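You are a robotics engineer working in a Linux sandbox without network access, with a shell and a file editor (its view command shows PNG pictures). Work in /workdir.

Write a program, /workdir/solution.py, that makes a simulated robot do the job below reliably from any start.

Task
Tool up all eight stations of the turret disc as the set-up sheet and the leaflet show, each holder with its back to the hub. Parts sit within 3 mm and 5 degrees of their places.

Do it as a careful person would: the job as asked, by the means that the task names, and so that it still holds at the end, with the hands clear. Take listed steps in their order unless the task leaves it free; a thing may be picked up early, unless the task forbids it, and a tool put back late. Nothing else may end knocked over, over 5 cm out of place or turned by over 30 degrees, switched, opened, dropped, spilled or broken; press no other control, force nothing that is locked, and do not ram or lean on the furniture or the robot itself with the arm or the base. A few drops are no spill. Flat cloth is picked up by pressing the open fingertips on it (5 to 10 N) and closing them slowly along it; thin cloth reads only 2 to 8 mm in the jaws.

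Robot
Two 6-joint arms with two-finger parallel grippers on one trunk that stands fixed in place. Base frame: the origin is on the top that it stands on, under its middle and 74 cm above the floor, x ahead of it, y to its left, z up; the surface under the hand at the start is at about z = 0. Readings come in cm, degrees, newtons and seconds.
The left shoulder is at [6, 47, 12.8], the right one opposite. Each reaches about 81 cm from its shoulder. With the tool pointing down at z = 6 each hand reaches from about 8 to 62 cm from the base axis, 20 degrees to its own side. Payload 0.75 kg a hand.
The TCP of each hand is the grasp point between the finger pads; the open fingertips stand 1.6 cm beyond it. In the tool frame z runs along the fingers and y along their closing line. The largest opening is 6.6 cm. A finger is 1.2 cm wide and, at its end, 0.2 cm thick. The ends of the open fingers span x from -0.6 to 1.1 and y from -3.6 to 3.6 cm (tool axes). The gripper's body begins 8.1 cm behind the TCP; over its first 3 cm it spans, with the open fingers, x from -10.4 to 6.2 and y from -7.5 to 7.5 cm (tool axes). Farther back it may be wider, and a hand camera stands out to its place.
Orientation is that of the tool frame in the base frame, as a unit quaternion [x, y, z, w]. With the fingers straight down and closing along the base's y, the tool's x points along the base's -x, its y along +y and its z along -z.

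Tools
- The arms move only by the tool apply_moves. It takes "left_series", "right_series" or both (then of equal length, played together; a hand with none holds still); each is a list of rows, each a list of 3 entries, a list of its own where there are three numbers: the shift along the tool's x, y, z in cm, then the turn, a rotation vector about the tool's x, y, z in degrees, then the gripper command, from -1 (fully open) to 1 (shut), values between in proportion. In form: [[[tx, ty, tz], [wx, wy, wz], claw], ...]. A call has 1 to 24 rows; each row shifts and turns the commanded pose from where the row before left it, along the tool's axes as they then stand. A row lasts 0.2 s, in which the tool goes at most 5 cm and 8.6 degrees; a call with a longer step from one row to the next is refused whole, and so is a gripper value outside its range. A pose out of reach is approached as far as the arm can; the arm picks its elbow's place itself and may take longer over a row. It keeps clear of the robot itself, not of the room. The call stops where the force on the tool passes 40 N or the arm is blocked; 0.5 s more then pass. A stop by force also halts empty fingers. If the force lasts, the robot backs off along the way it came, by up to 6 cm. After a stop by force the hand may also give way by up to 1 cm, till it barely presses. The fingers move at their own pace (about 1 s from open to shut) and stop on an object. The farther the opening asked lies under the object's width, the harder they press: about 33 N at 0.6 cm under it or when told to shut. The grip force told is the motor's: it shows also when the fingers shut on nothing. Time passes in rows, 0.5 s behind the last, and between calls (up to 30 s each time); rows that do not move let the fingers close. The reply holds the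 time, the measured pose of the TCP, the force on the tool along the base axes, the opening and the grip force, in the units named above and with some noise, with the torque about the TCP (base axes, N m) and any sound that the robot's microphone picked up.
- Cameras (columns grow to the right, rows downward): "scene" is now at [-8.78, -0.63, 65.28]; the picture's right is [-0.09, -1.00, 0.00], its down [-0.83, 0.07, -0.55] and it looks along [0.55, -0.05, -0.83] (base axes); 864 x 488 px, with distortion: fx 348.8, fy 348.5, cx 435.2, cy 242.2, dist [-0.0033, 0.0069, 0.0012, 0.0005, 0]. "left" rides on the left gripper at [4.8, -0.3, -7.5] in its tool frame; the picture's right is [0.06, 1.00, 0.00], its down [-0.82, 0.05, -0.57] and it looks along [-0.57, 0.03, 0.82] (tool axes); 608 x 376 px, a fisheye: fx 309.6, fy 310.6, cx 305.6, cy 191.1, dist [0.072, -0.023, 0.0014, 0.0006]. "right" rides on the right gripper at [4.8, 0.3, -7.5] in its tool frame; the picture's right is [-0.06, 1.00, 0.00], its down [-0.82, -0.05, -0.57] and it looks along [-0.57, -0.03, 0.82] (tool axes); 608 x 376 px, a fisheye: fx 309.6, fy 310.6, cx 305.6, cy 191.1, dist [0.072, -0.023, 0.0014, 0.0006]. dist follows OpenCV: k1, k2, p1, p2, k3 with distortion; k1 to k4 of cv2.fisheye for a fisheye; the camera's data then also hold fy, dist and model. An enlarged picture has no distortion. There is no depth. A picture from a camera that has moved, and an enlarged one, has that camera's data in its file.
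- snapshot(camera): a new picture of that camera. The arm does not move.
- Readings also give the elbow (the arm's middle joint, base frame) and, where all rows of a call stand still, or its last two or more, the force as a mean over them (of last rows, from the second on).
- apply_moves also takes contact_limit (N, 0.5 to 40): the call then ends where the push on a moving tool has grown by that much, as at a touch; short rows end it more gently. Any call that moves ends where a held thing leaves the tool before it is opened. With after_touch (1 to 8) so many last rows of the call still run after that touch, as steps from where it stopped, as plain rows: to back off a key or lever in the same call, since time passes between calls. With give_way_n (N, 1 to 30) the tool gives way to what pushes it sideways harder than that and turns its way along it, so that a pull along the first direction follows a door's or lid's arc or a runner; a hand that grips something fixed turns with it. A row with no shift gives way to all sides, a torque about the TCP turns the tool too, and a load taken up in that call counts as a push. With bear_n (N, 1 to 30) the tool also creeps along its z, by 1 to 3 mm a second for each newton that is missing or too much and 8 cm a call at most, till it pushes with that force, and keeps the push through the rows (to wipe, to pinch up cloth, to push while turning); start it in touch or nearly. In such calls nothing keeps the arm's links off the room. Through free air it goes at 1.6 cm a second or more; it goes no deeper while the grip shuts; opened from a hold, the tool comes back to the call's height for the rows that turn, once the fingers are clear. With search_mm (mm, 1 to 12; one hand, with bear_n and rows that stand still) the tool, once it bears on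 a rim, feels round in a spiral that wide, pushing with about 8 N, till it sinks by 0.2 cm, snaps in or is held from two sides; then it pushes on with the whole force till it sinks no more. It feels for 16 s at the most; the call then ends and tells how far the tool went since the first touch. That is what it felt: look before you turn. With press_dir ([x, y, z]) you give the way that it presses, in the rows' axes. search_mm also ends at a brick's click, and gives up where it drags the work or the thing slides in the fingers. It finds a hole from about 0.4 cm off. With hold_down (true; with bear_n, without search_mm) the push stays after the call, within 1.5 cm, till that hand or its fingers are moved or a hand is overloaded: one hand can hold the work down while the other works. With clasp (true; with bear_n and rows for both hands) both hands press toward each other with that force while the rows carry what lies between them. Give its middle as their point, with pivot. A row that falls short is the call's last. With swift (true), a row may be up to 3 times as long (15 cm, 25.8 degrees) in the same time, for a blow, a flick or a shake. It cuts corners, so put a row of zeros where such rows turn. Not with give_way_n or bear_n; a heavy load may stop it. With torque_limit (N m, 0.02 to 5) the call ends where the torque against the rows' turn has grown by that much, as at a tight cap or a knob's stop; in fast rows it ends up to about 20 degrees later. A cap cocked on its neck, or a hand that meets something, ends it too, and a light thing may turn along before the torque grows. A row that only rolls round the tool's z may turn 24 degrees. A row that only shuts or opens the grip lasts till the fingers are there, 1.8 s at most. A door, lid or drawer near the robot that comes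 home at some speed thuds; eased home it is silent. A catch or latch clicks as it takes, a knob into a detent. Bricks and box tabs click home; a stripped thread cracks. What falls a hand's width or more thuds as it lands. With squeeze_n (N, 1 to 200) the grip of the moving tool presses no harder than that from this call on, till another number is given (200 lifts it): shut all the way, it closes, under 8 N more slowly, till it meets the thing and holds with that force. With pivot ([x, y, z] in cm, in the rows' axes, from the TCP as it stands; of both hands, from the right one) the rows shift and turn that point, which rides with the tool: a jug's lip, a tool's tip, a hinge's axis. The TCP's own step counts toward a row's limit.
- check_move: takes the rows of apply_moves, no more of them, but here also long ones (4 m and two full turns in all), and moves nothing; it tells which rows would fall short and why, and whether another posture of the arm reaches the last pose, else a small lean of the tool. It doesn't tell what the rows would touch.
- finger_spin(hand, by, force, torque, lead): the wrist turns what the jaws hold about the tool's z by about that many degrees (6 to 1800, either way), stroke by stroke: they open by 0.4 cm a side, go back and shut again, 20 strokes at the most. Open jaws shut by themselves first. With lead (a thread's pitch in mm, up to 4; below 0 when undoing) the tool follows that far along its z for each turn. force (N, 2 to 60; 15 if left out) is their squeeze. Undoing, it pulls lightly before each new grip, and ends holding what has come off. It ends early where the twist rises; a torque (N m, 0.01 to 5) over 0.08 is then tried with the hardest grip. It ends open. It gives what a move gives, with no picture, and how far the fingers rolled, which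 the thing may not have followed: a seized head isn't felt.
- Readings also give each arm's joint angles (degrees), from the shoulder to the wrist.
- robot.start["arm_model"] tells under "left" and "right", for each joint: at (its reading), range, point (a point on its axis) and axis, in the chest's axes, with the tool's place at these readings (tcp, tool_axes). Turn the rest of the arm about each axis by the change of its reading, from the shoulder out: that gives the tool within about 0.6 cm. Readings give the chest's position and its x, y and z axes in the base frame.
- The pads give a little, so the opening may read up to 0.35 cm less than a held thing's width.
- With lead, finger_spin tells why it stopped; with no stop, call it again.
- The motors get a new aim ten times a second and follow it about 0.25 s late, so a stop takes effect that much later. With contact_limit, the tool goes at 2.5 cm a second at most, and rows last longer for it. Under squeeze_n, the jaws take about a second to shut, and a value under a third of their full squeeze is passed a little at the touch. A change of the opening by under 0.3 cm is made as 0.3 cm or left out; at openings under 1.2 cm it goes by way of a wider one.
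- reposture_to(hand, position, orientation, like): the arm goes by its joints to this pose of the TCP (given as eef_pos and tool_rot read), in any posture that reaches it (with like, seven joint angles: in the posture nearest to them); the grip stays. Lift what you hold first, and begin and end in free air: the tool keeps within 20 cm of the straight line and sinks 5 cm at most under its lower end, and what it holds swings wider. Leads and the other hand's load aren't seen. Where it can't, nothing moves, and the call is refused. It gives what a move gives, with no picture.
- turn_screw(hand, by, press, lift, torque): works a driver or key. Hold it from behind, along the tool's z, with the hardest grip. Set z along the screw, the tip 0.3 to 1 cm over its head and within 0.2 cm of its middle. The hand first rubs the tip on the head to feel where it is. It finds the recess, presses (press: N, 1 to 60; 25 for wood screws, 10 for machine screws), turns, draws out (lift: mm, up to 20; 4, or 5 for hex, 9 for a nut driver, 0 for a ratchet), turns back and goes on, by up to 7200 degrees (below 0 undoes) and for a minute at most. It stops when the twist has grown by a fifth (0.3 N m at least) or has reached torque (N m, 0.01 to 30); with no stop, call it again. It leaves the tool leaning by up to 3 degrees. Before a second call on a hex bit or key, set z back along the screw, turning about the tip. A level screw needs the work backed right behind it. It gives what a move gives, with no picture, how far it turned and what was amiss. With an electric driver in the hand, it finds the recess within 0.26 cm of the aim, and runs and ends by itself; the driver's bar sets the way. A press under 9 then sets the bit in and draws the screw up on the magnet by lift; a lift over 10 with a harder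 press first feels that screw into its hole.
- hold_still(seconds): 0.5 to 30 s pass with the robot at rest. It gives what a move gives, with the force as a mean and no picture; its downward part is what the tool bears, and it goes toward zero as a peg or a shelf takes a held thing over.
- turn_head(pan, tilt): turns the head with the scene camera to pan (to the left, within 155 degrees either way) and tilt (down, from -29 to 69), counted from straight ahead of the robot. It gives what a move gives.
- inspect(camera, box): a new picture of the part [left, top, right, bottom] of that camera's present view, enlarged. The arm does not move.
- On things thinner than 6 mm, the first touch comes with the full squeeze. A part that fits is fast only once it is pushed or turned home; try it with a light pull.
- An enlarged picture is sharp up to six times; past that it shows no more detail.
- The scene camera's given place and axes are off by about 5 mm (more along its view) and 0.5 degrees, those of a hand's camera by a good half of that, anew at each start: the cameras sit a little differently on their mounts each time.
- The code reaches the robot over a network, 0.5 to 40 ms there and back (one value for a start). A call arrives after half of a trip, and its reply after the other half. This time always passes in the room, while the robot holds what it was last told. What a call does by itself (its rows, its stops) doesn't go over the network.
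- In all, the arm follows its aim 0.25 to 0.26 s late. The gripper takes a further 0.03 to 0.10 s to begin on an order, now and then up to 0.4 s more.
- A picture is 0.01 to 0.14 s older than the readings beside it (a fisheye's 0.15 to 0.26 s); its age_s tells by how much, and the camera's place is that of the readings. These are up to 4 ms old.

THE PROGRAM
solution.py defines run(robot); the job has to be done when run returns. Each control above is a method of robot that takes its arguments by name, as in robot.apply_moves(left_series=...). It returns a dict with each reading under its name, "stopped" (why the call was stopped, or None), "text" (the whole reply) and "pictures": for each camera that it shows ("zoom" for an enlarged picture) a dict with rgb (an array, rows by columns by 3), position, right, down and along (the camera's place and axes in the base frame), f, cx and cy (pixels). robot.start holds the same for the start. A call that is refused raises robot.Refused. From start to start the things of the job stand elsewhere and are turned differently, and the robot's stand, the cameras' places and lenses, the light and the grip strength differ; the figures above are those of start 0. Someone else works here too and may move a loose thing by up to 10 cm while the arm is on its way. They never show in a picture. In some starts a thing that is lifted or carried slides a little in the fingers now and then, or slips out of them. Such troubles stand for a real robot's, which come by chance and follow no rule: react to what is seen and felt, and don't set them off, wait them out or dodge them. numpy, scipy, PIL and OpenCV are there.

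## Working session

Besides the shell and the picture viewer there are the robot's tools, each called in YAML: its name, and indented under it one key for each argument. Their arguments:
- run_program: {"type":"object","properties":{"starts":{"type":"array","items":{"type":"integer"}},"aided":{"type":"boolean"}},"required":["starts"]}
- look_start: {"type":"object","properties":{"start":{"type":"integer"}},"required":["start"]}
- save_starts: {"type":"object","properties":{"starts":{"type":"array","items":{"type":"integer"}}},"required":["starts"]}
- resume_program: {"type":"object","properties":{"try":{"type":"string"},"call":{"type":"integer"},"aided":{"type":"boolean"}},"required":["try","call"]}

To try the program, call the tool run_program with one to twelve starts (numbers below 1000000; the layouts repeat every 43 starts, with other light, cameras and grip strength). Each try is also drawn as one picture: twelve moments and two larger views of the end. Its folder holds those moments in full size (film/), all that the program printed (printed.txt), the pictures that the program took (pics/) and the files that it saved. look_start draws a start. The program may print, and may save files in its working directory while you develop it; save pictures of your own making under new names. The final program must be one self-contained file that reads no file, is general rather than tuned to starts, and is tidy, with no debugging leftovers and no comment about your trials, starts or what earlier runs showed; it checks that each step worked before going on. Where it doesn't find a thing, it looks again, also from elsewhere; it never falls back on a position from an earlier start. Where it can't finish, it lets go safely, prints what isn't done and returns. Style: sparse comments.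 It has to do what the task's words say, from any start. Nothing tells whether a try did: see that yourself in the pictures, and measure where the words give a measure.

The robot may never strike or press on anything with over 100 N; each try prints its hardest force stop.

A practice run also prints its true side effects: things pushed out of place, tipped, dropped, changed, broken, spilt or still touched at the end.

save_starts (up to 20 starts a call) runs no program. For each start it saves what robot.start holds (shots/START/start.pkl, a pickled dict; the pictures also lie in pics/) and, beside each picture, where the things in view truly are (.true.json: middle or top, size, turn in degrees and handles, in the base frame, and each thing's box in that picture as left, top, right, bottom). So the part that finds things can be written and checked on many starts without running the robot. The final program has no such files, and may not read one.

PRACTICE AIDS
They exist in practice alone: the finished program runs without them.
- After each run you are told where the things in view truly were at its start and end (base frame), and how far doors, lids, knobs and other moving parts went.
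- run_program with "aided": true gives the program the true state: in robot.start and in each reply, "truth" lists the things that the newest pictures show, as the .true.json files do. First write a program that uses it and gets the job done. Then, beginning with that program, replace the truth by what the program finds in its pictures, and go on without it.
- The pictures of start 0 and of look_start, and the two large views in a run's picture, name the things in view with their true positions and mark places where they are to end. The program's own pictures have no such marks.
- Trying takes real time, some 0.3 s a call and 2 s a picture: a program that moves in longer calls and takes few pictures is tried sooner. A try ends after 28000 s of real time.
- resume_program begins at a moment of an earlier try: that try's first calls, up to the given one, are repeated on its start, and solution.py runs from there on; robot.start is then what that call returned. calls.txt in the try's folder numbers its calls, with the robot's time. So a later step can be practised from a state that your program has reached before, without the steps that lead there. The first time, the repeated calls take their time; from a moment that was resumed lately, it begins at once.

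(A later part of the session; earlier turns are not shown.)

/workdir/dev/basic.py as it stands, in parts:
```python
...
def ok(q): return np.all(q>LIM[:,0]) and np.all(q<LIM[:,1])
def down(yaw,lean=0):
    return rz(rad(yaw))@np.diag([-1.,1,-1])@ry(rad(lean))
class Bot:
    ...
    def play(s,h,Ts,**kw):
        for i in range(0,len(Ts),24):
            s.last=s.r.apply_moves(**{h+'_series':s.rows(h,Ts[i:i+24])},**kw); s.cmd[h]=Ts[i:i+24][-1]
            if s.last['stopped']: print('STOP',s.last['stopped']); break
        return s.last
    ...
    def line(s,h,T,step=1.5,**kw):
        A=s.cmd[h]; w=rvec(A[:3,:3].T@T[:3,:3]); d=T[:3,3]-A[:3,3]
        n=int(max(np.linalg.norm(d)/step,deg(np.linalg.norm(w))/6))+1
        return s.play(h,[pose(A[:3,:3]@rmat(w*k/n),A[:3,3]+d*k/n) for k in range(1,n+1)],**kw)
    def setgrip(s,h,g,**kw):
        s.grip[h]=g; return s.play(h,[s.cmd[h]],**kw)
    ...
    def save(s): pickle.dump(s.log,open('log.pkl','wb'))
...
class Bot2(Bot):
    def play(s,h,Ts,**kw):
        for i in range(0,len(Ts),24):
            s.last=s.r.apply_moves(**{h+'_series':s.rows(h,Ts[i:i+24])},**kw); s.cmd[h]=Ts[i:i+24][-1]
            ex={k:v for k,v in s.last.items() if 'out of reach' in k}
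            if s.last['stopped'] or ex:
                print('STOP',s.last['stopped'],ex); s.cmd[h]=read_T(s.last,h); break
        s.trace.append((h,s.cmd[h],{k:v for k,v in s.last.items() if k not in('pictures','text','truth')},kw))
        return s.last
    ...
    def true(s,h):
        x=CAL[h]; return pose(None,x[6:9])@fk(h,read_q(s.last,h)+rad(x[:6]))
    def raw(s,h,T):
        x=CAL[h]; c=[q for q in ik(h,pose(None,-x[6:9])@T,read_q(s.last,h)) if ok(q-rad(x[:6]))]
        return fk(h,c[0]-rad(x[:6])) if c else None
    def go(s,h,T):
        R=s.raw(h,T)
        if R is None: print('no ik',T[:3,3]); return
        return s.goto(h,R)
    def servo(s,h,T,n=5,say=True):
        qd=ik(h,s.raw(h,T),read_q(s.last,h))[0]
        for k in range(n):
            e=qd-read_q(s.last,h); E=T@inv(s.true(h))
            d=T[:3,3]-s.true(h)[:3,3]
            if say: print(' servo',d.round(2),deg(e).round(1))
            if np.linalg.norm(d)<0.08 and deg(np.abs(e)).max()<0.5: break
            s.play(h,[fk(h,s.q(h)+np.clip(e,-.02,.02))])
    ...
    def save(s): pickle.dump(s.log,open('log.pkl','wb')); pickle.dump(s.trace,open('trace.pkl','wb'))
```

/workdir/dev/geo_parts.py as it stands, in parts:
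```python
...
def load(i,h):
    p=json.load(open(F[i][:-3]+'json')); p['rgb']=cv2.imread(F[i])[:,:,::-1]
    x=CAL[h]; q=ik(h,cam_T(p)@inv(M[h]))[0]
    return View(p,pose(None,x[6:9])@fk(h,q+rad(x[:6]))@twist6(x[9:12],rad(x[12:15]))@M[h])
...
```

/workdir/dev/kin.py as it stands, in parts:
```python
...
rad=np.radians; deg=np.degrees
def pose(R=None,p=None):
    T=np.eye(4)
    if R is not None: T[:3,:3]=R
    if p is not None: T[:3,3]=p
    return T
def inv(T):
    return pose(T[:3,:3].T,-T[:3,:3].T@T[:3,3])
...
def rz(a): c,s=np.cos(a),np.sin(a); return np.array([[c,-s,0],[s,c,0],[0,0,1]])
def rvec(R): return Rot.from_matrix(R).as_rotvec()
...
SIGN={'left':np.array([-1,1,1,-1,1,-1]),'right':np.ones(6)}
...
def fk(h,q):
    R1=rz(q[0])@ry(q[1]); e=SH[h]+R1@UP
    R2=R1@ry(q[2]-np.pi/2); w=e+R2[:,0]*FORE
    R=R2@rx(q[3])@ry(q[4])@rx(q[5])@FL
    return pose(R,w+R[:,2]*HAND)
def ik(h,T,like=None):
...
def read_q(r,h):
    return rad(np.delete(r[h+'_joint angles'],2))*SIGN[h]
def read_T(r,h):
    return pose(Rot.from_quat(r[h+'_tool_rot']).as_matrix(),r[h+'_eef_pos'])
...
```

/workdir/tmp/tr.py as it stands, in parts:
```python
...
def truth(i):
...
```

```bash
cd /workdir; cat dev/vis.py; cat dev/geo_fix.py; cat dev/geo_parts.py; cat dev/calfit.py; cat tmp/tr.py; cat tmp/mont.py
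```

```text
from kin import *
import cv2
from scipy.spatial import ConvexHull
def move(T,P): return P@T[:3,:3].T+T[:3,3]
def twist(d): return pose(rmat(d[3:]),d[:3])
def hull(P):
    e=ConvexHull(P).equations
    return e[np.unique(e.round(4),axis=0,return_index=True)[1]]
class Shape:
    def __init__(s,step=0.3,fast=False):
        s.step=step; s.solids=[]; s.corners=[]; s.drums=[]; s.P=np.zeros((0,3)); s.D=np.zeros((0,3)); s.Q=np.zeros((0,3)); s.tags=[]; s.fast=fast
    def add(s,P,D,lift=0,tag=''):
        s.P=np.vstack([s.P,P]); s.D=np.vstack([s.D,D]); s.Q=np.vstack([s.Q,P+lift]); s.tags+=[tag]*len(P)
    def solid(s,P):
        s.corners.append(np.array(P,float))
        if not s.fast: s.solids.append(hull(P))
    def line(s,a,b,tag='',n=None):
        a,b=np.array(a,float),np.array(b,float); L=np.linalg.norm(b-a); n=n or max(2,int(L/s.step))
        s.add(a+np.outer((np.arange(n)+.5)/n,b-a),np.tile((b-a)/L,(n,1)),0,tag)
    def loop(s,P,tag='',n=None):
        for a,b in zip(P,np.roll(P,1,0)): s.line(a,b,tag,n)
    def ring(s,c,r,axis=2,sunk=0,tag='',n=None):
        n=n or max(8,int(2*np.pi*r/s.step)); a=2*np.pi*(np.arange(n)+.5)/n
        u,v,w=np.roll(np.eye(3),-axis-1,0)
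        s.add(c+r*(np.outer(np.cos(a),u)+np.outer(np.sin(a),v))-sunk*w,np.outer(-np.sin(a),u)+np.outer(np.cos(a),v),sunk*w,tag)
    def prism(s,xy,z0,z1,tag='',n=None,foot=True):
        lo,hi=(np.c_[xy,np.full(len(xy),z)] for z in (z0,z1))
        s.solid(np.vstack([lo,hi])); s.loop(hi,tag,n)
        if foot: s.loop(lo,tag+'lo',n)
        for a,b in zip(lo,hi): s.line(a,b,tag+'v',n and 4)
    def box(s,x0,x1,y0,y1,z0,z1,**kw): s.prism(np.array([[x0,y0],[x1,y0],[x1,y1],[x0,y1]]),z0,z1,**kw)
    def drum(s,r,z0,z1,tag='',n=None,rings=(1,1),c=(0,0)):
        a=np.arange(16)*np.pi/8
        s.solid([[c[0]+r*np.cos(t),c[1]+r*np.sin(t),z] for t in a for z in (z0,z1)])
        s.drums.append((np.array(c),r,z0,z1,n or max(2,int((z1-z0)/s.step))))
        for z,k in zip((z0,z1),rings):
            if k: s.ring([*c,z],r,tag=tag,n=n and 4*n)
    def edges(s,eye):
        P,D,Q=[s.P],[s.D],[s.Q]
        for c,r,z0,z1,n in s.drums:
            e=eye[:2]-c; d=np.hypot(*e); a=np.arctan2(e[1],e[0]); b=np.arccos(min(1,r/d))
            for t in (a-b,a+b):
                X=np.c_[np.tile(c+r*np.array([np.cos(t),np.sin(t)]),(n,1)),z0+(z1-z0)*(np.arange(n)+.5)/n]
                P.append(X); Q.append(X); D.append(np.tile([0,0,1.],(n,1)))
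        return np.vstack(P),np.vstack(D),np.vstack(Q)
def hidden(solids,eye,P,grow=-0.02):
    out=np.zeros(len(P),bool)
    for e in solids:
        a=e[:,:3]@eye+e[:,3]-grow; b=(P-eye)@e[:,:3].T
        with np.errstate(divide='ignore',invalid='ignore'): t=-a/b
        out|=np.where(b<0,t,0).max(1).clip(0)<np.where(b>=0,t,1).min(1).clip(None,1)
    return out
class View:
    def __init__(s,p,T=None):
        s.rgb=p['rgb']; s.f=p['f']; s.c=np.array([p['cx'],p['cy']]); s.T=cam_T(p) if T is None else T
        s.img=cv2.GaussianBlur(40*np.log(s.rgb.astype(np.float32)+25),(0,0),0.8)
        s.size=np.array(s.rgb.shape[1::-1]); s.blockers=[]
    def project(s,P,T=None):
        X=move(inv(s.T) if T is None else inv(s.T)@T,P)
        return X[:,:2]/np.maximum(X[:,2:],0.5)*s.f+s.c
    def seen(s,shape,T,idx=False):
        eye=move(inv(T),s.T[:3,3]); P,D,Q=shape.edges(eye)
        u=s.project(P,T); k=np.flatnonzero(((u>3)&(u<s.size-4)).all(1))
        k=k[~hidden(shape.solids,eye,Q[k])]
        for sol,B,g in s.blockers:
            k=k[~hidden(sol,move(inv(B),s.T[:3,3]),move(inv(B)@T,P[k]),g)]
        t=s.project(P[k]+0.01*D[k],T)-u[k]; t/=np.linalg.norm(t,axis=1,keepdims=True)+1e-9
        return (k if idx else P[k]),u[k],np.c_[-t[:,1],t[:,0]]
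    def probe(s,u,n,reach):
        o=np.arange(-reach-2,reach+3,dtype=np.float32); t=np.c_[n[:,1],-n[:,0]]; prof=0
        for k in (-1.5,0,1.5):
            m=((u+k*t)[:,None]+n[:,None]*o[None,:,None]).astype(np.float32)
            prof=prof+cv2.remap(s.img,m,None,cv2.INTER_LINEAR,borderMode=cv2.BORDER_REPLICATE)/3
        g=np.linalg.norm(prof[:,2:]-prof[:,:-2],axis=2)/2
        a,b,c=g[:,:-2],g[:,1:-1],g[:,2:]
        peak=(b>a)&(b>=c)&(b>1.0)
        sc=np.where(peak,b/(b+3)*np.exp(-0.5*(o[2:-2]/(0.6*reach))**2),0)
        j=sc.argmax(1); i=np.arange(len(u)); a,b,c=a[i,j],b[i,j],c[i,j]
        return o[2:-2][j]+0.5*(a-c)/np.minimum(a-2*b+c,-1e-6).clip(None,-1e-6)*peak[i,j],np.where(peak[i,j],b/(b+3),0)
    def draw(s,shape,T,im=None,col=(0,255,0),k=1):
        if im is None: im=cv2.resize(s.rgb[:,:,::-1].copy(),None,fx=k,fy=k,interpolation=cv2.INTER_CUBIC)
        for x,y in s.seen(shape,T)[1]: cv2.circle(im,(int(round((x+.5)*k-.5)),int(round((y+.5)*k-.5))),1 if k>1 else 0,col,-1)
        return im
def fit(v,shape,T0,F,sig,reaches=(16,10,6,4,3),start=None):
    """Pose of a shape from its edges; the prior is about T0, with spreads sig in the frame F."""
    d=np.zeros(6) if start is None else start.copy(); L=np.diag(1/np.array(sig)**2); B=inv(F)@T0
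    for reach in reaches:
        P,u,n=v.seen(shape,F@twist(d)@B)
        if len(P)<8: return T0,0,L
        off,w0=v.probe(u,n,reach); goal=(u*n).sum(1)+off; X=move(B,P)
        for it in range(3):
            A=inv(v.T)@F; Y=X@rmat(d[3:]).T; Z=move(A,Y+d[:3]); z=Z[:,2:]
            r=goal-((Z[:,:2]/z*v.f+v.c)*n).sum(1)
            g=np.c_[n/z,-(n*Z[:,:2]).sum(1,keepdims=True)/z**2]*v.f@A[:3,:3]
            J=np.c_[g,np.cross(Y,g)]; c=max(0.7,reach/(2.5+it)); w=w0/(1+(r/c)**2)**2/max(1,c)**2*0.25
            H=J.T@(J*w[:,None])+L; d=d+np.linalg.solve(H,J.T@(w*r)-L@d)
    return F@twist(d)@B,float((w0*np.exp(-0.5*(r/1.0)**2)).mean()),H
from vis import *
import pickle,sys
sys.path.insert(0,'../tmp'); from mont import mont
np.set_printoptions(precision=3,suppress=True,linewidth=160)
def octa(a): 
    t=(np.arange(8)+.5)*np.pi/4; return a/np.cos(np.pi/8)*np.c_[np.cos(t),np.sin(t)]
G=dict(top=7.0,bot=3.0,ap=12.8,hr=9.4,hole=0.97,hap=7.55,hz=7.8,sr=2.6,srr=0.43,sz=7.9,tri0=-1.45,tri1=0.9,tri2=1.17,
  lx0=-12.5,lx1=8.5,ly0=19.5,ly1=38.5,lz=3.5,lhx=-2,lhy0=25,lhy1=34.5,lhole=0.97,rx0=-9.5,rx1=3.5,ry0=-43,ry1=-19,rz=3.5,px=10,py=10,pz=1.2)
def fixture(g,fast=False):
    s=Shape(0.5,fast); g=type('G',(),g)
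    s.prism(octa(g.ap),g.bot,g.top,'disc',14); s.prism(octa(g.hap),g.top,g.hz,'hub',10)
    for k in range(8):
        e=np.array([np.cos(k*np.pi/4),np.sin(k*np.pi/4),0])
        s.ring(e*g.hr+[0,0,g.top],g.hole,tag='hole',n=16); s.ring(e*g.sr+[0,0,g.sz],g.srr,tag='screw',n=8)
    s.loop(np.array([[g.tri0,0,g.hz+.02],[g.tri1,g.tri2,g.hz+.02],[g.tri1,-g.tri2,g.hz+.02]]),'tri',5)
    s.box(g.lx0,g.lx1,g.ly0,g.ly1,0,g.lz,tag='L',n=24); s.box(g.rx0,g.rx1,g.ry0,g.ry1,0,g.rz,tag='R',n=24)
    s.box(-g.px,g.px,-g.py,g.py,0,g.pz,tag='plate',n=24)
    for x in (-7,0,7):
        for y in (g.lhy0,g.lhy1): s.ring([g.lhx+x,y,g.lz],g.lhole,tag='lhole',n=16)
    for x,r in ((-6.5,0.97),(0.5,1.17)):
        for y in (-22,-28): s.ring([x,y,g.rz],r,tag='rhole',n=16)
    return s
def coarse(v,S,T,rng=70):
    best=None
    gx=cv2.Sobel(v.img,cv2.CV_32F,1,0)/8; gy=cv2.Sobel(v.img,cv2.CV_32F,0,1)/8
    resp=[]
    for k in range(8):
        a=k*np.pi/8; m=np.linalg.norm(gx*np.cos(a)+gy*np.sin(a),axis=2); o=np.linalg.norm(-gx*np.sin(a)+gy*np.cos(a),axis=2)
        m=np.maximum(m-o,0); m=cv2.dilate(m/(m+3),np.ones((7,7))); resp.append(cv2.copyMakeBorder(cv2.GaussianBlur(m,(0,0),2),rng,rng,rng,rng,0))
    resp=np.array(resp); o=np.arange(-rng,rng+1,4); T0=v.T
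    for roll in range(-6,7,2):
      for dz in (-1.5,0,1.5):
        v.T=T0@pose(rz(rad(roll)),[0,0,dz]); P,u,n=v.seen(S,T); b=np.round(np.arctan2(n[:,1],n[:,0])/np.pi*8).astype(int)%8; u=u.round().astype(int)+rng
        sc=resp[b[:,None,None],u[:,1,None,None]+o[:,None],u[:,0,None,None]+o].mean(0); j,i=np.unravel_index(sc.argmax(),sc.shape)
        if best is None or sc.max()>best[0]:
            c=u.mean(0)-rng; a=np.r_[(c-v.c)/v.f,1]; bb=np.r_[(c+[o[i],o[j]]-v.c)/v.f,1]; a/=np.linalg.norm(a); bb/=np.linalg.norm(bb)
            best=(sc.max(),v.T@pose(rmat(np.cross(bb,a))))
    v.T=best[1]; return best[0]
def locate(v,S,T,**kw):
    A,sc,H=fit(v,S,T,v.T,[2,2,2,.1,.1,.1],**kw); v.T=T@inv(A)@v.T; return sc
if __name__=='__main__':
    L=pickle.load(open('../runs/007_start0/log.pkl','rb')); W=pose(None,[32,-5,0]); S=fixture(G)
    idx=[i for i,p in enumerate(L) if p['tag'][:4] in('disc','rack')]; V={}
    for i in idx:
        v=V[i]=View(L[i]); c=coarse(v,S,W); sc=locate(v,S,W); E=inv(cam_T(L[i]))@v.T
        print(i,L[i]['cam'],round(c,2),round(sc,2),E[:3,3],deg(rvec(E[:3,:3])))
    pickle.dump({i:V[i].T for i in V},open('../tmp/cams7.pkl','wb'))
    mont([V[i].draw(S,W) for i in [13,14,15,22,36,40,50,66,68]],'../tmp/a.png',3,0.8)
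from vis import *
from ba import bundle
from basic import CAL, twist6
import pickle,sys,json,glob
sys.path.insert(0,'../tmp'); from mont import mont
st=pickle.load(open('../shots/0/start.pkl','rb'))
M={h:inv(read_T(st,h))@cam_T(st['pictures'][h]) for h in SH}
F=sorted(glob.glob('../runs/008_start0/pics/*zoom.png'))
def load(i,h):
    p=json.load(open(F[i][:-3]+'json')); p['rgb']=cv2.imread(F[i])[:,:,::-1]
    x=CAL[h]; q=ik(h,cam_T(p)@inv(M[h]))[0]
    return View(p,pose(None,x[6:9])@fk(h,q+rad(x[:6]))@twist6(x[9:12],rad(x[12:15]))@M[h])
def black(g,fast=False):
    s=Shape(0.2,fast); g=type('G',(),g)
    s.box(g.x0,g.x1,-g.y,g.y,g.z0,g.z1,n=14); s.box(2.6,g.bx,-g.by,g.by,g.bz0,g.bz1,n=8)
    s.prism(np.array([[g.ix0,0],[g.ix,g.iy],[g.ix1,0],[g.ix,-g.iy]]),g.bz1,g.iz,n=5)
    s.drum(g.r,g.sz,0,n=10,rings=(1,1))
    for x in (g.s0,g.s1): s.ring([x,0,g.sh],g.sr,n=16); s.ring([x,0,g.sh],g.si,n=10)
    return s
GB=dict(x0=-1.77,x1=2.57,y=1.77,z0=0.03,z1=2.97,bx=5.3,by=.55,bz0=1.2,bz1=2.3,ix0=4.5,ix=5.15,ix1=5.8,iy=.48,iz=2.65,r=.8,sz=-2.85,s0=-.45,s1=1.3,sh=3.1,sr=.42,si=.19)
def silver(g,fast=False):
    s=Shape(0.2,fast); g=type('G',(),g)
    s.box(-1.8,2.6,-g.y,g.y,0,g.z1,n=14); s.drum(.8,-2.85,0,n=10)
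    s.ring([g.bx,0,g.z1],g.br,n=30); s.ring([g.bx,0,g.z1],g.bi,sunk=g.bs,n=30)
    for z in (g.s0,g.s1): s.ring([g.sx,0,z],g.sr,axis=0,n=16); s.ring([g.sx,0,z],g.si,axis=0,n=10)
    return s
GS=dict(y=1.8,z1=3.6,bx=.4,br=1.18,bi=1.03,bs=.15,s0=1.3,s1=2.5,sx=2.7,sr=.42,si=.19)
def stopper(g,fast=False):
    s=Shape(0.2,fast); g=type('G',(),g)
    s.drum(g.R,g.h0,g.h,n=8); s.ring([0,0,1.8],g.Rt,n=30); s.drum(g.r,g.sz,0,n=10); s.ring([0,0,-3],g.rb,n=20)
    return s
GR=dict(R=1.5,h0=0.0,h=1.65,Rt=1.35,r=.8,sz=-2.85,rb=.65)
def sleeve(g,fast=False):
    s=Shape(0.2,fast); g=type('G',(),g)
    s.drum(g.R,g.h0,1.3,n=8); s.drum(g.r,g.sz,g.h0,n=10); s.ring([0,0,1.3],g.bo,n=30); s.ring([0,0,1.3],g.bi,sunk=g.bs,n=30)
    return s
GV=dict(R=1.35,h0=0,r=1.0,sz=-2.35,bo=.77,bi=.63,bs=.15)
def at(c,R,mid): return pose(R,np.array(c)-R@np.array(mid))
if __name__=='__main__':
    mb=[2.0,0,0]
    P0=at([7.6,22.1,1.8],rz(rad(-159))@rx(rad(90)),mb); P0b=at([7.6,22.1,1.8],rz(rad(-159))@rx(rad(-90)),mb); P1=pose(rz(rad(-90)),[30,20,3.6])
    v=load(5,'left'); S=black(GB)
    P0=max((P0,P0b),key=lambda P:fit(v,S,P,P,[.3]*3+[.03]*3,(20,12,8,4))[1]); print(P0.round(2))
    cand=[at([45.4,26.8,1.3],rz(rad(-84+d))@rmat(rad(42)*np.array([np.cos(a),np.sin(a),0])),mb) for a in np.arange(24)*np.pi/12 for d in range(-20,21,10)]
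    v=load(11,'left'); P2=max((fit(v,S,P,P,[.3]*3+[.1]*3,(30,20,12,8,4))[:2] for P in cand),key=lambda x:x[1])[0]; print(P2.round(3))
    items=[]
    for i,P in [(5,P0),(6,P0),(7,P0),(8,P1),(9,P1),(10,P1),(11,P2),(12,P2),(13,P2),(35,P1),(36,P1)]:
        v=load(i,'left'); T=fit(v,S,P,P,[.3]*3+[.03]*3,(24,16,12,8,4))[0]; items.append([v,T,T,[.3]*3+[.03]*3])
    G=bundle(black,GB,[k for k in GB if k not in('x0','x1','z1')],items,(12,10,8,6,4,4,3))
    for it in items: print(it[1][:3,3].round(2),it[1][2,:3].round(3))
    ims=[it[0].draw(black(G),it[1]) for it in items[::2]]
    P=pose(rz(rad(-90)),[30,29.5,3.6]); S=silver(GS); items=[]
    L=pickle.load(open('../runs/007_start0/log.pkl','rb'))
    for v,P in [(load(i,'left'),P) for i in (14,15,16)]+[(View(L[4],pose(None,[0,-.8,0])@cam_T(L[4])),P),(View(L[3],pose(None,[0,-.8,0])@cam_T(L[3])),at([8.1,33.1,3.3],rz(rad(-87)),[.4,0,.3]))]:
        T=fit(v,S,P,P,[.3]*3+[.02]*3,(24,16,12,8,4))[0]; items.append([v,T,T,[.3]*3+[.01]*3])
    G=bundle(silver,GS,[k for k in GS if k not in('z1',)],items,(12,10,8,6,4,4,3)); ims+=[it[0].draw(silver(G),it[1])[:,-700:][:,:608] for it in items[::2]]
    for bld,G0,lst in ((stopper,GR,[(i,pose(rx(np.pi),[28.9,-56.4,1.8])) for i in (17,18,19)]+[(i,pose(None,[39.8,-35,3])) for i in (20,21,22)]),(sleeve,GV,[(i,pose(None,[14,-26.9,2.5])) for i in (23,24,25)])):
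        S=bld(G0); items=[]
        for i,P in lst:
            v=load(i,'right'); T=fit(v,S,P,P,[.3,.3,.05]+[.003]*3,(24,16,12,8,4))[0]; items.append([v,T,T,[.3,.3,.02]+[.002]*3]); print((T-P)[:3,3].round(2))
        G=bundle(bld,G0,[k for k in G0 if k!='R'],items,(12,10,8,6,4,4,3)); ims+=[it[0].draw(bld(G),it[1]) for it in items[::3]]
    mont(ims,'../tmp/a.png',4,0.75)
from kin import *
import pickle
from scipy.optimize import least_squares
np.set_printoptions(precision=2,suppress=True,linewidth=190)
out,M=pickle.load(open('../tmp/cal7.pkl','rb'))
def grav(h,q):
    R1=rz(q[0])@ry(q[1]); e=SH[h]+R1@UP; R2=R1@ry(q[2]-np.pi/2); w=e+R2[:,0]*FORE; R3=R2@rx(q[3]); T=fk(h,q)
    ms=[(0.8,(SH[h]+e)/2+0.2*(e-SH[h]),1),(0.8,(e+w)/2,2),(0.9,w+T[:3,2]*9,4)]
    ax=[None,(SH[h],R1[:,1]),(e,R1[:,1]),(w,R2[:,0]),(w,R3[:,1])]
    t=np.zeros(6)
    for j in range(1,5):
        for m,c,l in ms:
            if l>=j: t[j]+=np.cross(c-ax[j][0],[0,0,-9.8*m/100])@ax[j][1]
    return t
def model(h,x,q,qr):
    return pose(None,x[6:9])@fk(h,qr+rad(x[:6])+rad(x[15:21])*grav(h,qr))@twist(x[9:12],rad(x[12:15]))@M[h]
def twist(p,w): return pose(rmat(w),p)
for h in SH:
    D=[o for o in out if o[0]==h]
    for name,sig in (('off',[5]*6+[2]*3+[.3]*3+[.3]*3+[1e-3]*6),('off+grav',[5]*6+[2]*3+[.3]*3+[.3]*3+[1]*6),('free mount',[5]*6+[2]*3+[2]*3+[5]*3+[1]*6)):
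        sig=np.array(sig)
        def res(x):
            r=[]
            for _,q,qc,T,Tr in D:
                E=inv(T)@model(h,x,q,q); r.append(np.r_[E[:3,3]/0.15,deg(rvec(E[:3,:3]))/0.3])
            return np.r_[np.ravel(r),x/sig]
        s=least_squares(res,np.zeros(21),loss='soft_l1'); r=s.fun[:-21].reshape(-1,6)*([.15]*3+[.3]*3)
        print(h,name,'off',s.x[:6],'base',s.x[6:9],'mount',s.x[9:15],'grav',s.x[15:],'rms',r.std(0))
    print(r)
import json,glob
def truth(i):
    out=[]
    for c in ['scene','left','right']:
        try: t=json.load(open(f'/workdir/shots/{i}/pics/000_{c}.true.json'))['things']
        except: continue
        for x in t:
            if not any(x['name']==o['name'] and x['centre']==o['centre'] for o in out): out.append(x)
    return out
import cv2, numpy as np, sys
def mont(files, out, cols=2, scale=1.0, label=True):
    ims=[cv2.imread(f) if isinstance(f,str) else f for f in files]
    ims=[cv2.resize(i,None,fx=scale,fy=scale,interpolation=cv2.INTER_AREA if scale<1 else cv2.INTER_CUBIC) for i in ims]
    h=max(i.shape[0] for i in ims); w=max(i.shape[1] for i in ims)
    rows=(len(ims)+cols-1)//cols
    m=np.zeros((rows*h,cols*w,3),np.uint8)
    for k,i in enumerate(ims):
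        m[(k//cols)*h:(k//cols)*h+i.shape[0],(k%cols)*w:(k%cols)*w+i.shape[1]]=i
        if label and isinstance(files[k],str): cv2.putText(m,files[k].split('/')[-1][:-4],((k%cols)*w+3,(k//cols)*h+14),0,0.45,(0,255,255),1)
    cv2.imwrite(out,m)
if __name__=='__main__':
    mont(sys.argv[4:],sys.argv[1],int(sys.argv[2]),float(sys.argv[3]))
```

View /workdir/start0/pics/000_scene.png

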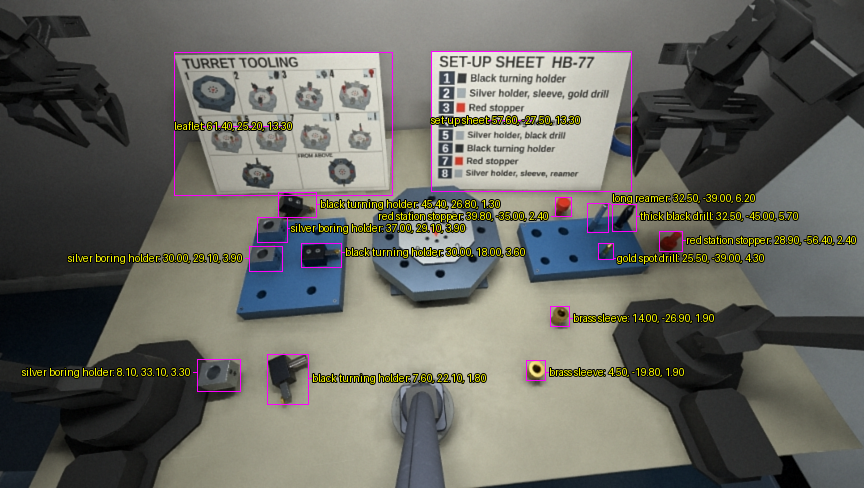

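```bash
cd /workdir; cat solution.py; python3 -c "
import sys; sys.path.insert(0,'tmp')
from tr import truth
for t in truth(0): print(t)
"; ls pics | head; cat runs/008_start0/calls.txt | head -30
```

```text
import sys; sys.path.insert(0,'/workdir/dev')
from basic import *
np.set_printoptions(precision=2,suppress=True,linewidth=190)
def views(b,h,c,n,seed):
    rng=np.random.default_rng(seed); out=[]
    for k in range(5000):
        V=b.view(h,c,rng.uniform(-180,180),rng.uniform(-25,45),rng.uniform(19,23),10)
        if b.raw(h,V) is None: continue
        qs=[q for q in ik(h,V) if ok(q) and 0.5<q[4]<1.8 and abs(q[5])<2.6 and abs(q[3])<1.2 and q[2]<2.6 and abs(q[0])<1.65]
        B=V[:3,3]-V[:3,2]*12
        if qs and V[2,3]>c[2]+8 and B[0]<42 and np.hypot(*B[:2])>22 and np.hypot(*(B-SH[h])[:2])>22 and all(np.linalg.norm(rvec(V[:3,:3].T@o[1][:3,:3]))>0.8 for o in out): out.append((qs[0][5],V))
        if len(out)==n: break
    out.sort(key=lambda x:x[0])
    return [v for _,v in out]
def up(b,h,z=24):
    T=b.cmd[h].copy(); T[2,3]=max(z,T[2,3])
    if ik(h,T): b.line(h,T,3)
def run(robot):
    b=Bot2(robot); T=robot.start['truth']
    h='left'
    for yaw,lean in [(0,0),(-90,0),(-90,-60),(0,-50),(-170,40)]:
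        b.go(h,pose(down(yaw,lean),[26,18,24])); b.zoom('scene',(b.true(h)@[0,0,-8,1])[:3],14,'gripper')
    for i,h in [(0,'left'),(1,'left'),(2,'left'),(4,'left'),(6,'right'),(7,'right'),(9,'right'),(10,'right'),(11,'right'),(12,'right')]:
        c=np.array(T[i]['centre'])
        for V in views(b,h,c,3,i):
            up(b,h,20); b.go(h,V); b.zoom(h,c,5.5 if i<6 or i>9 else 4,T[i]['name'])
    up(b,'right'); b.go('right',pose(down(0),[30,-45,28]))
    h='left'; up(b,h)
    G=pose(down(-90),[30,19.6,5.9]); A=pose(None,[0,0,5])@G
    b.go(h,A); b.servo(h,A); b.box(h,[150,0,450,300],'pre')
    b.line(h,b.raw(h,G),0.7); b.servo(h,G); b.box(h,[150,0,450,300],'at')
    r=b.setgrip(h,1); print(r['text']); b.box(h,[150,0,450,300],'held')
    b.line(h,b.raw(h,pose(None,[0,0,8])@G),0.7); print(b.last['text']); z=b.box(h,[150,0,450,300],'lifted'); print(z['truth'], b.true(h))
    b.zoom('scene',b.true(h)[:3,3],7,'lifted')
    P=pose(rz(rad(-90)),[30,20,3.6]); H=inv(P)@G
    S=pose(rz(rad(45)),[32+9.41*.7071,-5+9.41*.7071,7.0])
    A=pose(None,[0,0,5])@S@H; b.go(h,A); b.servo(h,A); b.box(h,[150,0,450,300],'hover');b.box(h,[100,0,508,376],'hover')
    A=pose(None,[0,0,3.4])@S@H; b.line(h,b.raw(h,A),0.5); b.servo(h,A); b.box(h,[150,0,450,300],'hover'); z=b.zoom('scene',b.true(h)[:3,3],7,'hover'); print(z['truth'])
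    for k in range(8):
        A=pose(None,[0,0,3.4-0.5*(k+1)])@S@H
        q=ik(h,b.raw(h,A),read_q(b.last,h))[0]-ik(h,b.raw(h,pose(None,[0,0,.5])@A),read_q(b.last,h))[0]
        r=b.line(h,fk(h,b.q(h)+q),0.25); print(k,(inv(S)@b.true(h)@inv(H))[:3,3],r['left_wrist_force'],r['stopped'])
    z=b.zoom('scene',b.true(h)[:3,3],7,'in'); print(z['truth'])
    b.setgrip(h,-1); b.line(h,pose(None,[0,0,6])@b.cmd[h]); z=b.box(h,[150,0,450,300],'done'); print(z['truth'])
    b.save()
{'name': 'black turning holder', 'centre': [7.6, 22.1, 1.8], 'size': [7.6, 3.6, 6.0], 'yaw': -159.0, 'tilt': 90, 'foot_top_z': [0.0, 3.6], 'box': [267, 354, 308, 404]}
{'name': 'black turning holder', 'centre': [30.0, 18.0, 3.6], 'size': [7.6, 3.6, 6.0], 'yaw': -90.0, 'tilt': 0, 'foot_top_z': [0.6, 6.6], 'box': [301, 243, 341, 267]}
{'name': 'black turning holder', 'centre': [45.4, 26.8, 1.3], 'size': [7.6, 3.6, 6.0], 'yaw': -84.0, 'tilt': 42, 'foot_top_z': [-3.4, 6.1], 'box': [278, 192, 316, 217]}
{'name': 'silver boring holder', 'centre': [8.1, 33.1, 3.3], 'size': [4.4, 3.6, 6.6], 'yaw': -87.0, 'tilt': 0, 'foot_top_z': [0.0, 6.6], 'box': [197, 359, 240, 391]}
{'name': 'silver boring holder', 'centre': [30.0, 29.1, 3.9], 'size': [4.4, 3.6, 6.6], 'yaw': -90.0, 'tilt': 0, 'foot_top_z': [0.6, 7.2], 'box': [249, 246, 282, 271]}
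{'name': 'silver boring holder', 'centre': [37.0, 29.1, 3.9], 'size': [4.4, 3.6, 6.6], 'yaw': -90.0, 'tilt': 0, 'foot_top_z': [0.6, 7.2], 'box': [257, 217, 287, 242]}
{'name': 'red station stopper', 'centre': [28.9, -56.4, 2.4], 'size': [3.0, 3.0, 4.8], 'yaw': 138.0, 'tilt': 180, 'foot_top_z': [0.0, 4.8], 'box': [659, 231, 682, 251]}
{'name': 'red station stopper', 'centre': [39.8, -35.0, 2.4], 'size': [3.0, 3.0, 4.8], 'yaw': 64.0, 'tilt': 0, 'foot_top_z': [0.0, 4.8], 'box': [555, 197, 571, 216]}
{'name': 'brass sleeve', 'centre': [4.5, -19.8, 1.9], 'size': [2.7, 2.7, 3.8], 'yaw': -5.0, 'tilt': 0, 'foot_top_z': [0.0, 3.8], 'box': [526, 360, 545, 380]}
{'name': 'brass sleeve', 'centre': [14.0, -26.9, 1.9], 'size': [2.7, 2.7, 3.8], 'yaw': 56.0, 'tilt': 0, 'foot_top_z': [0.0, 3.8], 'box': [550, 306, 569, 326]}
{'name': 'gold spot drill', 'centre': [25.5, -39.0, 4.3], 'size': [1.2, 1.2, 7.8], 'yaw': -90.0, 'tilt': 0, 'foot_top_z': [0.4, 8.2], 'box': [598, 243, 613, 259]}
{'name': 'long reamer', 'centre': [32.5, -39.0, 6.2], 'size': [1.2, 1.2, 11.5], 'yaw': -90.0, 'tilt': 0, 'foot_top_z': [0.4, 11.9], 'box': [587, 203, 608, 232]}
{'name': 'thick black drill', 'centre': [32.5, -45.0, 5.7], 'size': [2.0, 2.0, 10.5], 'yaw': -90.0, 'tilt': 0, 'foot_top_z': [0.4, 10.9], 'box': [612, 204, 636, 231]}
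{'name': 'leaflet', 'centre': [61.4, 25.2, 13.3], 'size': [42.0, 19.3, 26.5], 'yaw': -93.0, 'tilt': 0, 'foot_top_z': [0.0, 26.5], 'box': [174, 52, 392, 195]}
{'name': 'set-up sheet', 'centre': [57.6, -27.5, 13.3], 'size': [42.0, 19.3, 26.5], 'yaw': -96.0, 'tilt': 0, 'foot_top_z': [0.0, 26.5], 'box': [431, 51, 631, 191]}
1 2.8 s apply_moves
2 2.8 s inspect
3 5.9 s apply_moves
4 6.0 s inspect
5 8.7 s apply_moves
6 8.7 s inspect
7 11.9 s apply_moves
8 11.9 s inspect
9 14.9 s apply_moves
10 15.0 s inspect
11 15.7 s apply_moves
12 21.1 s apply_moves
13 22.2 s apply_moves
14 22.2 s inspect
15 23.2 s apply_moves
16 25.3 s apply_moves
17 25.3 s inspect
18 26.5 s apply_moves
19 27.2 s apply_moves
20 27.2 s inspect
21 28.0 s apply_moves
22 30.1 s apply_moves
23 30.1 s inspect
24 31.3 s apply_moves
25 34.4 s apply_moves
26 34.4 s inspect
27 35.4 s apply_moves
28 38.1 s apply_moves
29 38.1 s inspect
30 39.1 s apply_moves
```

```bash
cd /workdir/dev; tail -25 ../runs/008_start0/printed.txt | cut -c1-260; cat > /tmp/fr.py <<'E'
import sys; sys.path.insert(0,'/workdir/dev')
from kin import *
import pickle
np.set_printoptions(precision=2,suppress=True,linewidth=200)
tr=pickle.load(open('/workdir/runs/008_start0/trace.pkl','rb'))
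prev={}
for h,C,r,kw in tr[:110]:
    q=read_q(r,h); s=ik(h,C,q)
    if not s: continue
    qc=s[0]
    if h in prev: print(h[0],'dq',deg(q-prev[h]).round(1),'lag',deg(qc-q),np.array(r[h+'_wrist_force']))
    prev[h]=q
E
python3 /tmp/fr.py | awk 'NR%2==0' | head -45
```

```text
right_elbow: [0.2, -47.6, 42.8]
left joints allow a turn about the tool's z of: [140.0, -200.0]
chest position: [-0.01, 0.02, 12.82]
chest axes: [[1.0, 0.0, 0.0], [0.0, 1.0, 0.0], [0.0, 0.0, 1.0]]
head pan, tilt: [-5.0, 56.5]
[{'name': 'black turning holder', 'centre': [7.6, 22.1, 1.8], 'size': [7.6, 3.6, 6.0], 'yaw': -159.0, 'tilt': 90, 'foot_top_z': [0.0, 3.6]}, {'name': 'black turning holder', 'centre': [29.8, 17.6, 10.6], 'size': [7.6, 3.6, 6.0], 'yaw': -90.0, 'tilt': 1, 'foot_
 [ 1.   -0.    0.02 19.45]
 [ 0.02 -0.02 -1.   12.85]
 [ 0.    0.    0.    1.  ]]
no ik [38.94  1.94 14.3 ]
Traceback (most recent call last):
  File "solution.py", line 37, in run
    A=pose(None,[0,0,5])@S@H; b.go(h,A); b.servo(h,A); b.box(h,[150,0,450,300],'hover');b.box(h,[100,0,508,376],'hover')
                                         ~~~~~~~^^^^^
  File "/workdir/dev/basic.py", line 83, in servo
    qd=ik(h,s.raw(h,T),read_q(s.last,h))[0]
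       ~~^^^^^^^^^^^^^^^^^^^^^^^^^^^^^^^
  File "/workdir/dev/kin.py", line 26, in ik
    w=T[:3,3]-T[:3,2]*HAND-SH[h]
      ~^^^^^^
TypeError: 'NoneType' object is not subscriptableTraceback (most recent call last):
  File "/tmp/fr.py", line 5, in <module>
    tr=pickle.load(open('/workdir/runs/008_start0/trace.pkl','rb'))
                   ~~~~^^^^^^^^^^^^^^^^^^^^^^^^^^^^^^^^^^^^^^^^^^^
FileNotFoundError: [Errno 2] No such file or directory: '/workdir/runs/008_start0/trace.pkl'
```

```bash
cd /workdir; cat > solution.py <<'E'
import sys; sys.path.insert(0,'/workdir/dev')
from basic import *
np.set_printoptions(precision=2,suppress=True,linewidth=190)
def run(robot):
    b=Bot2(robot); rng=np.random.default_rng(1); rec=[]
    print('wall',time.time())
    h='left'
    for P in [pose(down(-90),[30,25,24]),pose(down(-50,40),[35,-2,20]),pose(down(-60,0),[15,25,22])]:
        q=[q for q in ik(h,P,read_q(b.last,h)) if ok(q)][0]
        t=b.last['time_s']; w=time.time()
        b.last=r=robot.reposture_to(hand=h,position=P[:3,3].tolist(),orientation=Rot.from_matrix(P[:3,:3]).as_quat().tolist(),like=deg(np.insert(q*SIGN[h],2,0)).tolist())
        print('reposture',r['time_s']-t,time.time()-w,r['stopped'],deg(q-read_q(r,h)),r[h+'_wrist_force'],[k for k in r if k not in robot.start]); b.cmd[h]=P
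        c=q.copy(); rec.append((c.copy(),read_q(r,h),r[h+'_wrist_force'],r[h+'_moment'],r['time_s']))
        for k in range(24):
            c=q+rad(1.6)*np.sin(k*np.array([.5,.55,.6,.65,.7,.45])) if k<14 else q+rad(rng.uniform(-1.5,1.5,6))
            r=b.play(h,[fk(h,c)]); rec.append((c.copy(),read_q(r,h),r[h+'_wrist_force'],r[h+'_moment'],r['time_s']))
        r=robot.hold_still(seconds=2); print('creep',deg(read_q(r,h)-rec[-1][1]))
    pickle.dump(rec,open('rec.pkl','wb'))
    print('wall',time.time())
E
```

```text
(no output)
```

run_program:
  starts: [0,43,86]
  aided: true

```text
start 0: the program crashed; ended at 22 s after 26 calls; force stops 0; side effects: none; picture: runs/009_start0/film.png
truly, at the start (base frame, cm): black turning holder middle [7.6, 22.1, 1.8], turned -159.0 degrees; black turning holder middle [30.0, 18.0, 3.6], turned -90.0 degrees; black turning holder middle [45.4, 26.8, 1.3], turned -84.0 degrees; silver boring holder middle [8.1, 33.1, 3.3], turned -87.0 degrees; silver boring holder middle [30.0, 29.1, 3.9], turned -90.0 degrees; silver boring holder middle [37.0, 29.1, 3.9], turned -90.0 degrees; red station stopper middle [28.9, -56.4, 2.4], turned 138.0 degrees; red station stopper middle [39.8, -35.0, 2.4], turned 64.0 degrees; brass sleeve middle [4.5, -19.8, 1.9], turned -5.0 degrees; brass sleeve middle [14.0, -26.9, 1.9], turned 56.0 degrees; gold spot drill middle [25.5, -39.0, 4.3], turned -90.0 degrees; long reamer middle [32.5, -39.0, 6.2], turned -90.0 degrees; thick black drill middle [32.5, -45.0, 5.7], turned -90.0 degrees; leaflet middle [61.4, 25.2, 13.3], turned -93.0 degrees; set-up sheet middle [57.6, -27.5, 13.3], turned -96.0 degrees
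truly, at the end (base frame, cm): black turning holder middle [7.6, 22.1, 1.8], turned -159.0 degrees; black turning holder middle [30.0, 18.0, 3.6], turned -90.0 degrees; black turning holder middle [45.4, 26.8, 1.3], turned -84.0 degrees; silver boring holder middle [8.1, 33.1, 3.3], turned -87.0 degrees; silver boring holder middle [30.0, 29.1, 3.9], turned -90.0 degrees; silver boring holder middle [37.0, 29.1, 3.9], turned -90.0 degrees; red station stopper middle [28.9, -56.4, 2.4], turned 138.0 degrees; red station stopper middle [39.8, -35.0, 2.4], turned 64.0 degrees; brass sleeve middle [4.5, -19.8, 1.9], turned -5.0 degrees; brass sleeve middle [14.0, -26.9, 1.9], turned 56.0 degrees; gold spot drill middle [25.5, -39.0, 4.3], turned -90.0 degrees; long reamer middle [32.5, -39.0, 6.2], turned -90.0 degrees; thick black drill middle [32.5, -45.0, 5.7], turned -90.0 degrees; leaflet middle [61.4, 25.2, 13.3], turned -93.0 degrees; set-up sheet middle [57.6, -27.5, 13.3], turned -96.0 degrees
wall 1798240580.402503
reposture 1.6 1.7896933555603027 None [-0.02 -1.18  0.19 -0.1  -0.51  0.28] [5.8, -5.1, 2.9] []
creep [0.  0.  0.1 0.  0.  0. ]
Traceback (most recent call last):
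  File "solution.py", line 9, in run
    q=[q for q in ik(h,P,read_q(b.last,h)) if ok(q)][0]
      ~~~~~~~~~~~~~~~~~~~~~~~~~~~~~~~~~~~~~~~~~~~~~~^^^
IndexError: list index out of range

start 43: the program crashed; ended at 22 s after 26 calls; force stops 0; side effects: none; picture: runs/009_start43/film.png
truly, at the start (base frame, cm): black turning holder middle [7.6, 22.1, 1.8], turned -159.0 degrees; black turning holder middle [30.0, 18.0, 3.6], turned -90.0 degrees; black turning holder middle [45.4, 26.8, 1.3], turned -84.0 degrees; silver boring holder middle [8.1, 33.1, 3.3], turned -87.0 degrees; silver boring holder middle [30.0, 29.1, 3.9], turned -90.0 degrees; silver boring holder middle [37.0, 29.1, 3.9], turned -90.0 degrees; red station stopper middle [28.9, -56.4, 2.4], turned 138.0 degrees; red station stopper middle [39.8, -35.0, 2.4], turned 64.0 degrees; brass sleeve middle [4.5, -19.8, 1.9], turned -5.0 degrees; brass sleeve middle [14.0, -26.9, 1.9], turned 56.0 degrees; gold spot drill middle [25.5, -39.0, 4.3], turned -90.0 degrees; long reamer middle [32.5, -39.0, 6.2], turned -90.0 degrees; thick black drill middle [32.5, -45.0, 5.7], turned -90.0 degrees; leaflet middle [61.4, 25.2, 13.3], turned -93.0 degrees; set-up sheet middle [57.6, -27.5, 13.3], turned -96.0 degrees
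truly, at the end (base frame, cm): black turning holder middle [7.6, 22.1, 1.8], turned -159.0 degrees; black turning holder middle [30.0, 18.0, 3.6], turned -90.0 degrees; black turning holder middle [45.4, 26.8, 1.3], turned -84.0 degrees; silver boring holder middle [8.1, 33.1, 3.3], turned -87.0 degrees; silver boring holder middle [30.0, 29.1, 3.9], turned -90.0 degrees; silver boring holder middle [37.0, 29.1, 3.9], turned -90.0 degrees; red station stopper middle [28.9, -56.4, 2.4], turned 138.0 degrees; red station stopper middle [39.8, -35.0, 2.4], turned 64.0 degrees; brass sleeve middle [4.5, -19.8, 1.9], turned -5.0 degrees; brass sleeve middle [14.0, -26.9, 1.9], turned 56.0 degrees; gold spot drill middle [25.5, -39.0, 4.3], turned -90.0 degrees; long reamer middle [32.5, -39.0, 6.2], turned -90.0 degrees; thick black drill middle [32.5, -45.0, 5.7], turned -90.0 degrees; leaflet middle [61.4, 25.2, 13.3], turned -93.0 degrees; set-up sheet middle [57.6, -27.5, 13.3], turned -96.0 degrees
wall 1798240581.834124
reposture 1.6 1.497983694076538 None [-0.22 -0.98 -0.31  0.   -0.11 -0.12] [6.3, -4.4, 3.5] []
creep [ 0.  -0.1  0.1  0.   0.   0. ]
Traceback (most recent call last):
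  File "solution.py", line 9, in run
    q=[q for q in ik(h,P,read_q(b.last,h)) if ok(q)][0]
      ~~~~~~~~~~~~~~~~~~~~~~~~~~~~~~~~~~~~~~~~~~~~~~^^^
IndexError: list index out of range

start 86: the program crashed; ended at 21 s after 26 calls; force stops 0; side effects: none; picture: runs/009_start86/film.png
truly, at the start (base frame, cm): black turning holder middle [7.6, 22.1, 1.8], turned -159.0 degrees; black turning holder middle [30.0, 18.0, 3.6], turned -90.0 degrees; black turning holder middle [45.4, 26.8, 1.3], turned -84.0 degrees; silver boring holder middle [8.1, 33.1, 3.3], turned -87.0 degrees; silver boring holder middle [30.0, 29.1, 3.9], turned -90.0 degrees; silver boring holder middle [37.0, 29.1, 3.9], turned -90.0 degrees; red station stopper middle [28.9, -56.4, 2.4], turned 138.0 degrees; red station stopper middle [39.8, -35.0, 2.4], turned 64.0 degrees; brass sleeve middle [4.5, -19.8, 1.9], turned -5.0 degrees; brass sleeve middle [14.0, -26.9, 1.9], turned 56.0 degrees; gold spot drill middle [25.5, -39.0, 4.3], turned -90.0 degrees; long reamer middle [32.5, -39.0, 6.2], turned -90.0 degrees; thick black drill middle [32.5, -45.0, 5.7], turned -90.0 degrees; set-up sheet middle [57.6, -27.5, 13.3], turned -96.0 degrees; leaflet middle [61.4, 25.2, 13.3], turned -93.0 degrees; masking tape middle [63.0, -61.0, 1.3], turned -90.0 degrees
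truly, at the end (base frame, cm): black turning holder middle [7.6, 22.1, 1.8], turned -159.0 degrees; black turning holder middle [30.0, 18.0, 3.6], turned -90.0 degrees; black turning holder middle [45.4, 26.8, 1.3], turned -84.0 degrees; silver boring holder middle [8.1, 33.1, 3.3], turned -87.0 degrees; silver boring holder middle [30.0, 29.1, 3.9], turned -90.0 degrees; silver boring holder middle [37.0, 29.1, 3.9], turned -90.0 degrees; red station stopper middle [28.9, -56.4, 2.4], turned 138.0 degrees; red station stopper middle [39.8, -35.0, 2.4], turned 64.0 degrees; brass sleeve middle [4.5, -19.8, 1.9], turned -5.0 degrees; brass sleeve middle [14.0, -26.9, 1.9], turned 56.0 degrees; gold spot drill middle [25.5, -39.0, 4.3], turned -90.0 degrees; long reamer middle [32.5, -39.0, 6.2], turned -90.0 degrees; thick black drill middle [32.5, -45.0, 5.7], turned -90.0 degrees; set-up sheet middle [57.6, -27.5, 13.3], turned -96.0 degrees; leaflet middle [61.4, 25.2, 13.3], turned -93.0 degrees; masking tape middle [63.0, -61.0, 1.3], turned -90.0 degrees
wall 1798240581.48959
reposture 1.6 1.6866309642791748 None [-0.12 -1.18 -0.01 -0.1  -0.31  0.28] [5.4, -5.9, 3.2] []
creep [ 0.1 -0.1  0.2  0.   0.1  0. ]
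Traceback (most recent call last):
  File "solution.py", line 9, in run
    q=[q for q in ik(h,P,read_q(b.last,h)) if ok(q)][0]
      ~~~~~~~~~~~~~~~~~~~~~~~~~~~~~~~~~~~~~~~~~~~~~~^^^
IndexError: list index out of range
```

```bash
cd /workdir; cat > solution.py <<'E'
import sys; sys.path.insert(0,'/workdir/dev')
from basic import *
np.set_printoptions(precision=2,suppress=True,linewidth=190)
LOG=open('log.txt','w')
def say(*a): print(*a,file=LOG,flush=True)
def run(robot):
    b=Bot2(robot); rng=np.random.default_rng(1); rec=[]
    h='left'
    def rep(P):
        q=[q for q in ik(h,P,read_q(b.last,h)) if ok(q)][0]
        b.last=r=robot.reposture_to(hand=h,position=P[:3,3].tolist(),orientation=Rot.from_matrix(P[:3,:3]).as_quat().tolist(),like=deg(np.insert(q*SIGN[h],2,0)).tolist()); b.cmd[h]=P
        return q,r
    for P in [pose(down(-90),[30,25,24]),pose(down(-50,-40),[35,-2,20]),pose(down(-60,0),[15,25,22])]:
        q,r=rep(P)
        c=q.copy(); rec.append((c.copy(),read_q(r,h),r[h+'_wrist_force'],r[h+'_moment'],r['time_s']))
        for k in range(24):
            c=q+rad(1.6)*np.sin(k*np.array([.5,.55,.6,.65,.7,.45])) if k<14 else q+rad(rng.uniform(-1.5,1.5,6))
            r=b.play(h,[fk(h,c)]); rec.append((c.copy(),read_q(r,h),r[h+'_wrist_force'],r[h+'_moment'],r['time_s']))
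    pickle.dump(rec,open('rec.pkl','wb'))
    def tru(near):
        z=robot.inspect(camera='scene',box=[230,150,560,330]); t=min(z['truth'],key=lambda t:np.linalg.norm(np.array(t['centre'])-near)); return t['centre'],t['yaw'],t['tilt']
    def delta(dz,n=1,**kw):
        A=b.true(h); q=ik(h,b.raw(h,pose(None,[0,0,dz])@A),read_q(b.last,h))[0]-ik(h,b.raw(h,A),read_q(b.last,h))[0]; q0=b.q(h)
        return b.play(h,[fk(h,q0+q*(k+1)/n) for k in range(n)],**kw)
    G=pose(down(-90,-20),[30,19.9,5.7]); A=pose(None,[0,0,6])@G
    b.go(h,A); b.servo(h,A,2,False); b.line(h,b.raw(h,G),0.7); b.servo(h,G,4,False)
    b.setgrip(h,1); H=inv(pose(rz(rad(-90)),[30,20,3.6]))@b.true(h); say('H',H)
    delta(9,10); say(tru([30,18,12]),(b.true(h)@inv(H)@[2,0,0,1]))
    S=pose(rz(rad(135)),[32-9.41*.7071,-5+9.41*.7071,7.0])
    def state(tag,r):
        E=inv(S)@b.true(h)@inv(H); say(tag,(E@[0,0,-3,1])[:3]+[0,0,3],deg(rvec(E[:3,:3])).round(1),r[h+'_wrist_force'],r['stopped'],round(r['time_s'],1))
    b.go(h,pose(None,[0,0,6])@S@H)
    for off,mode in [((0,0),0),((.2,0),0),((0,.2),0),((0,-.35),0),((.35,0),0),((0,.35),1),((.5,0),1)]:
        say('--- offset',off,mode)
        A=S@pose(None,[*off,4.2])@H; b.line(h,b.raw(h,A),0.7); b.servo(h,S@pose(None,[*off,3.5])@H,6,False); state('hover',b.last); say(tru(S[:3,3]),(b.true(h)@inv(H)@[2,0,0,1]))
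        if mode==0:
            for k in range(7):
                r=delta(-0.7,2); state(k,r)
                if r['stopped'] or r[h+'_wrist_force'][2]>28: break
        else:
            d=b.true(h)[:3,:3].T@[0,0,-1]
            b.last=r=robot.apply_moves(left_series=[[[0,0,0],[0,0,0],1]]*2,bear_n=15,search_mm=6,press_dir=d.tolist()); state('search',r); say({k:v for k,v in r.items() if k not in robot.start}); say(r['text'][:300])
            b.cmd[h]=read_T(r,h)
        say(tru(S[:3,3]))
        r=delta(5.0,8); state('out',r)
        rep(b.raw(h,S@pose(None,[0,0,6])@H))
    b.save()
E
```

```text
(no output)
```

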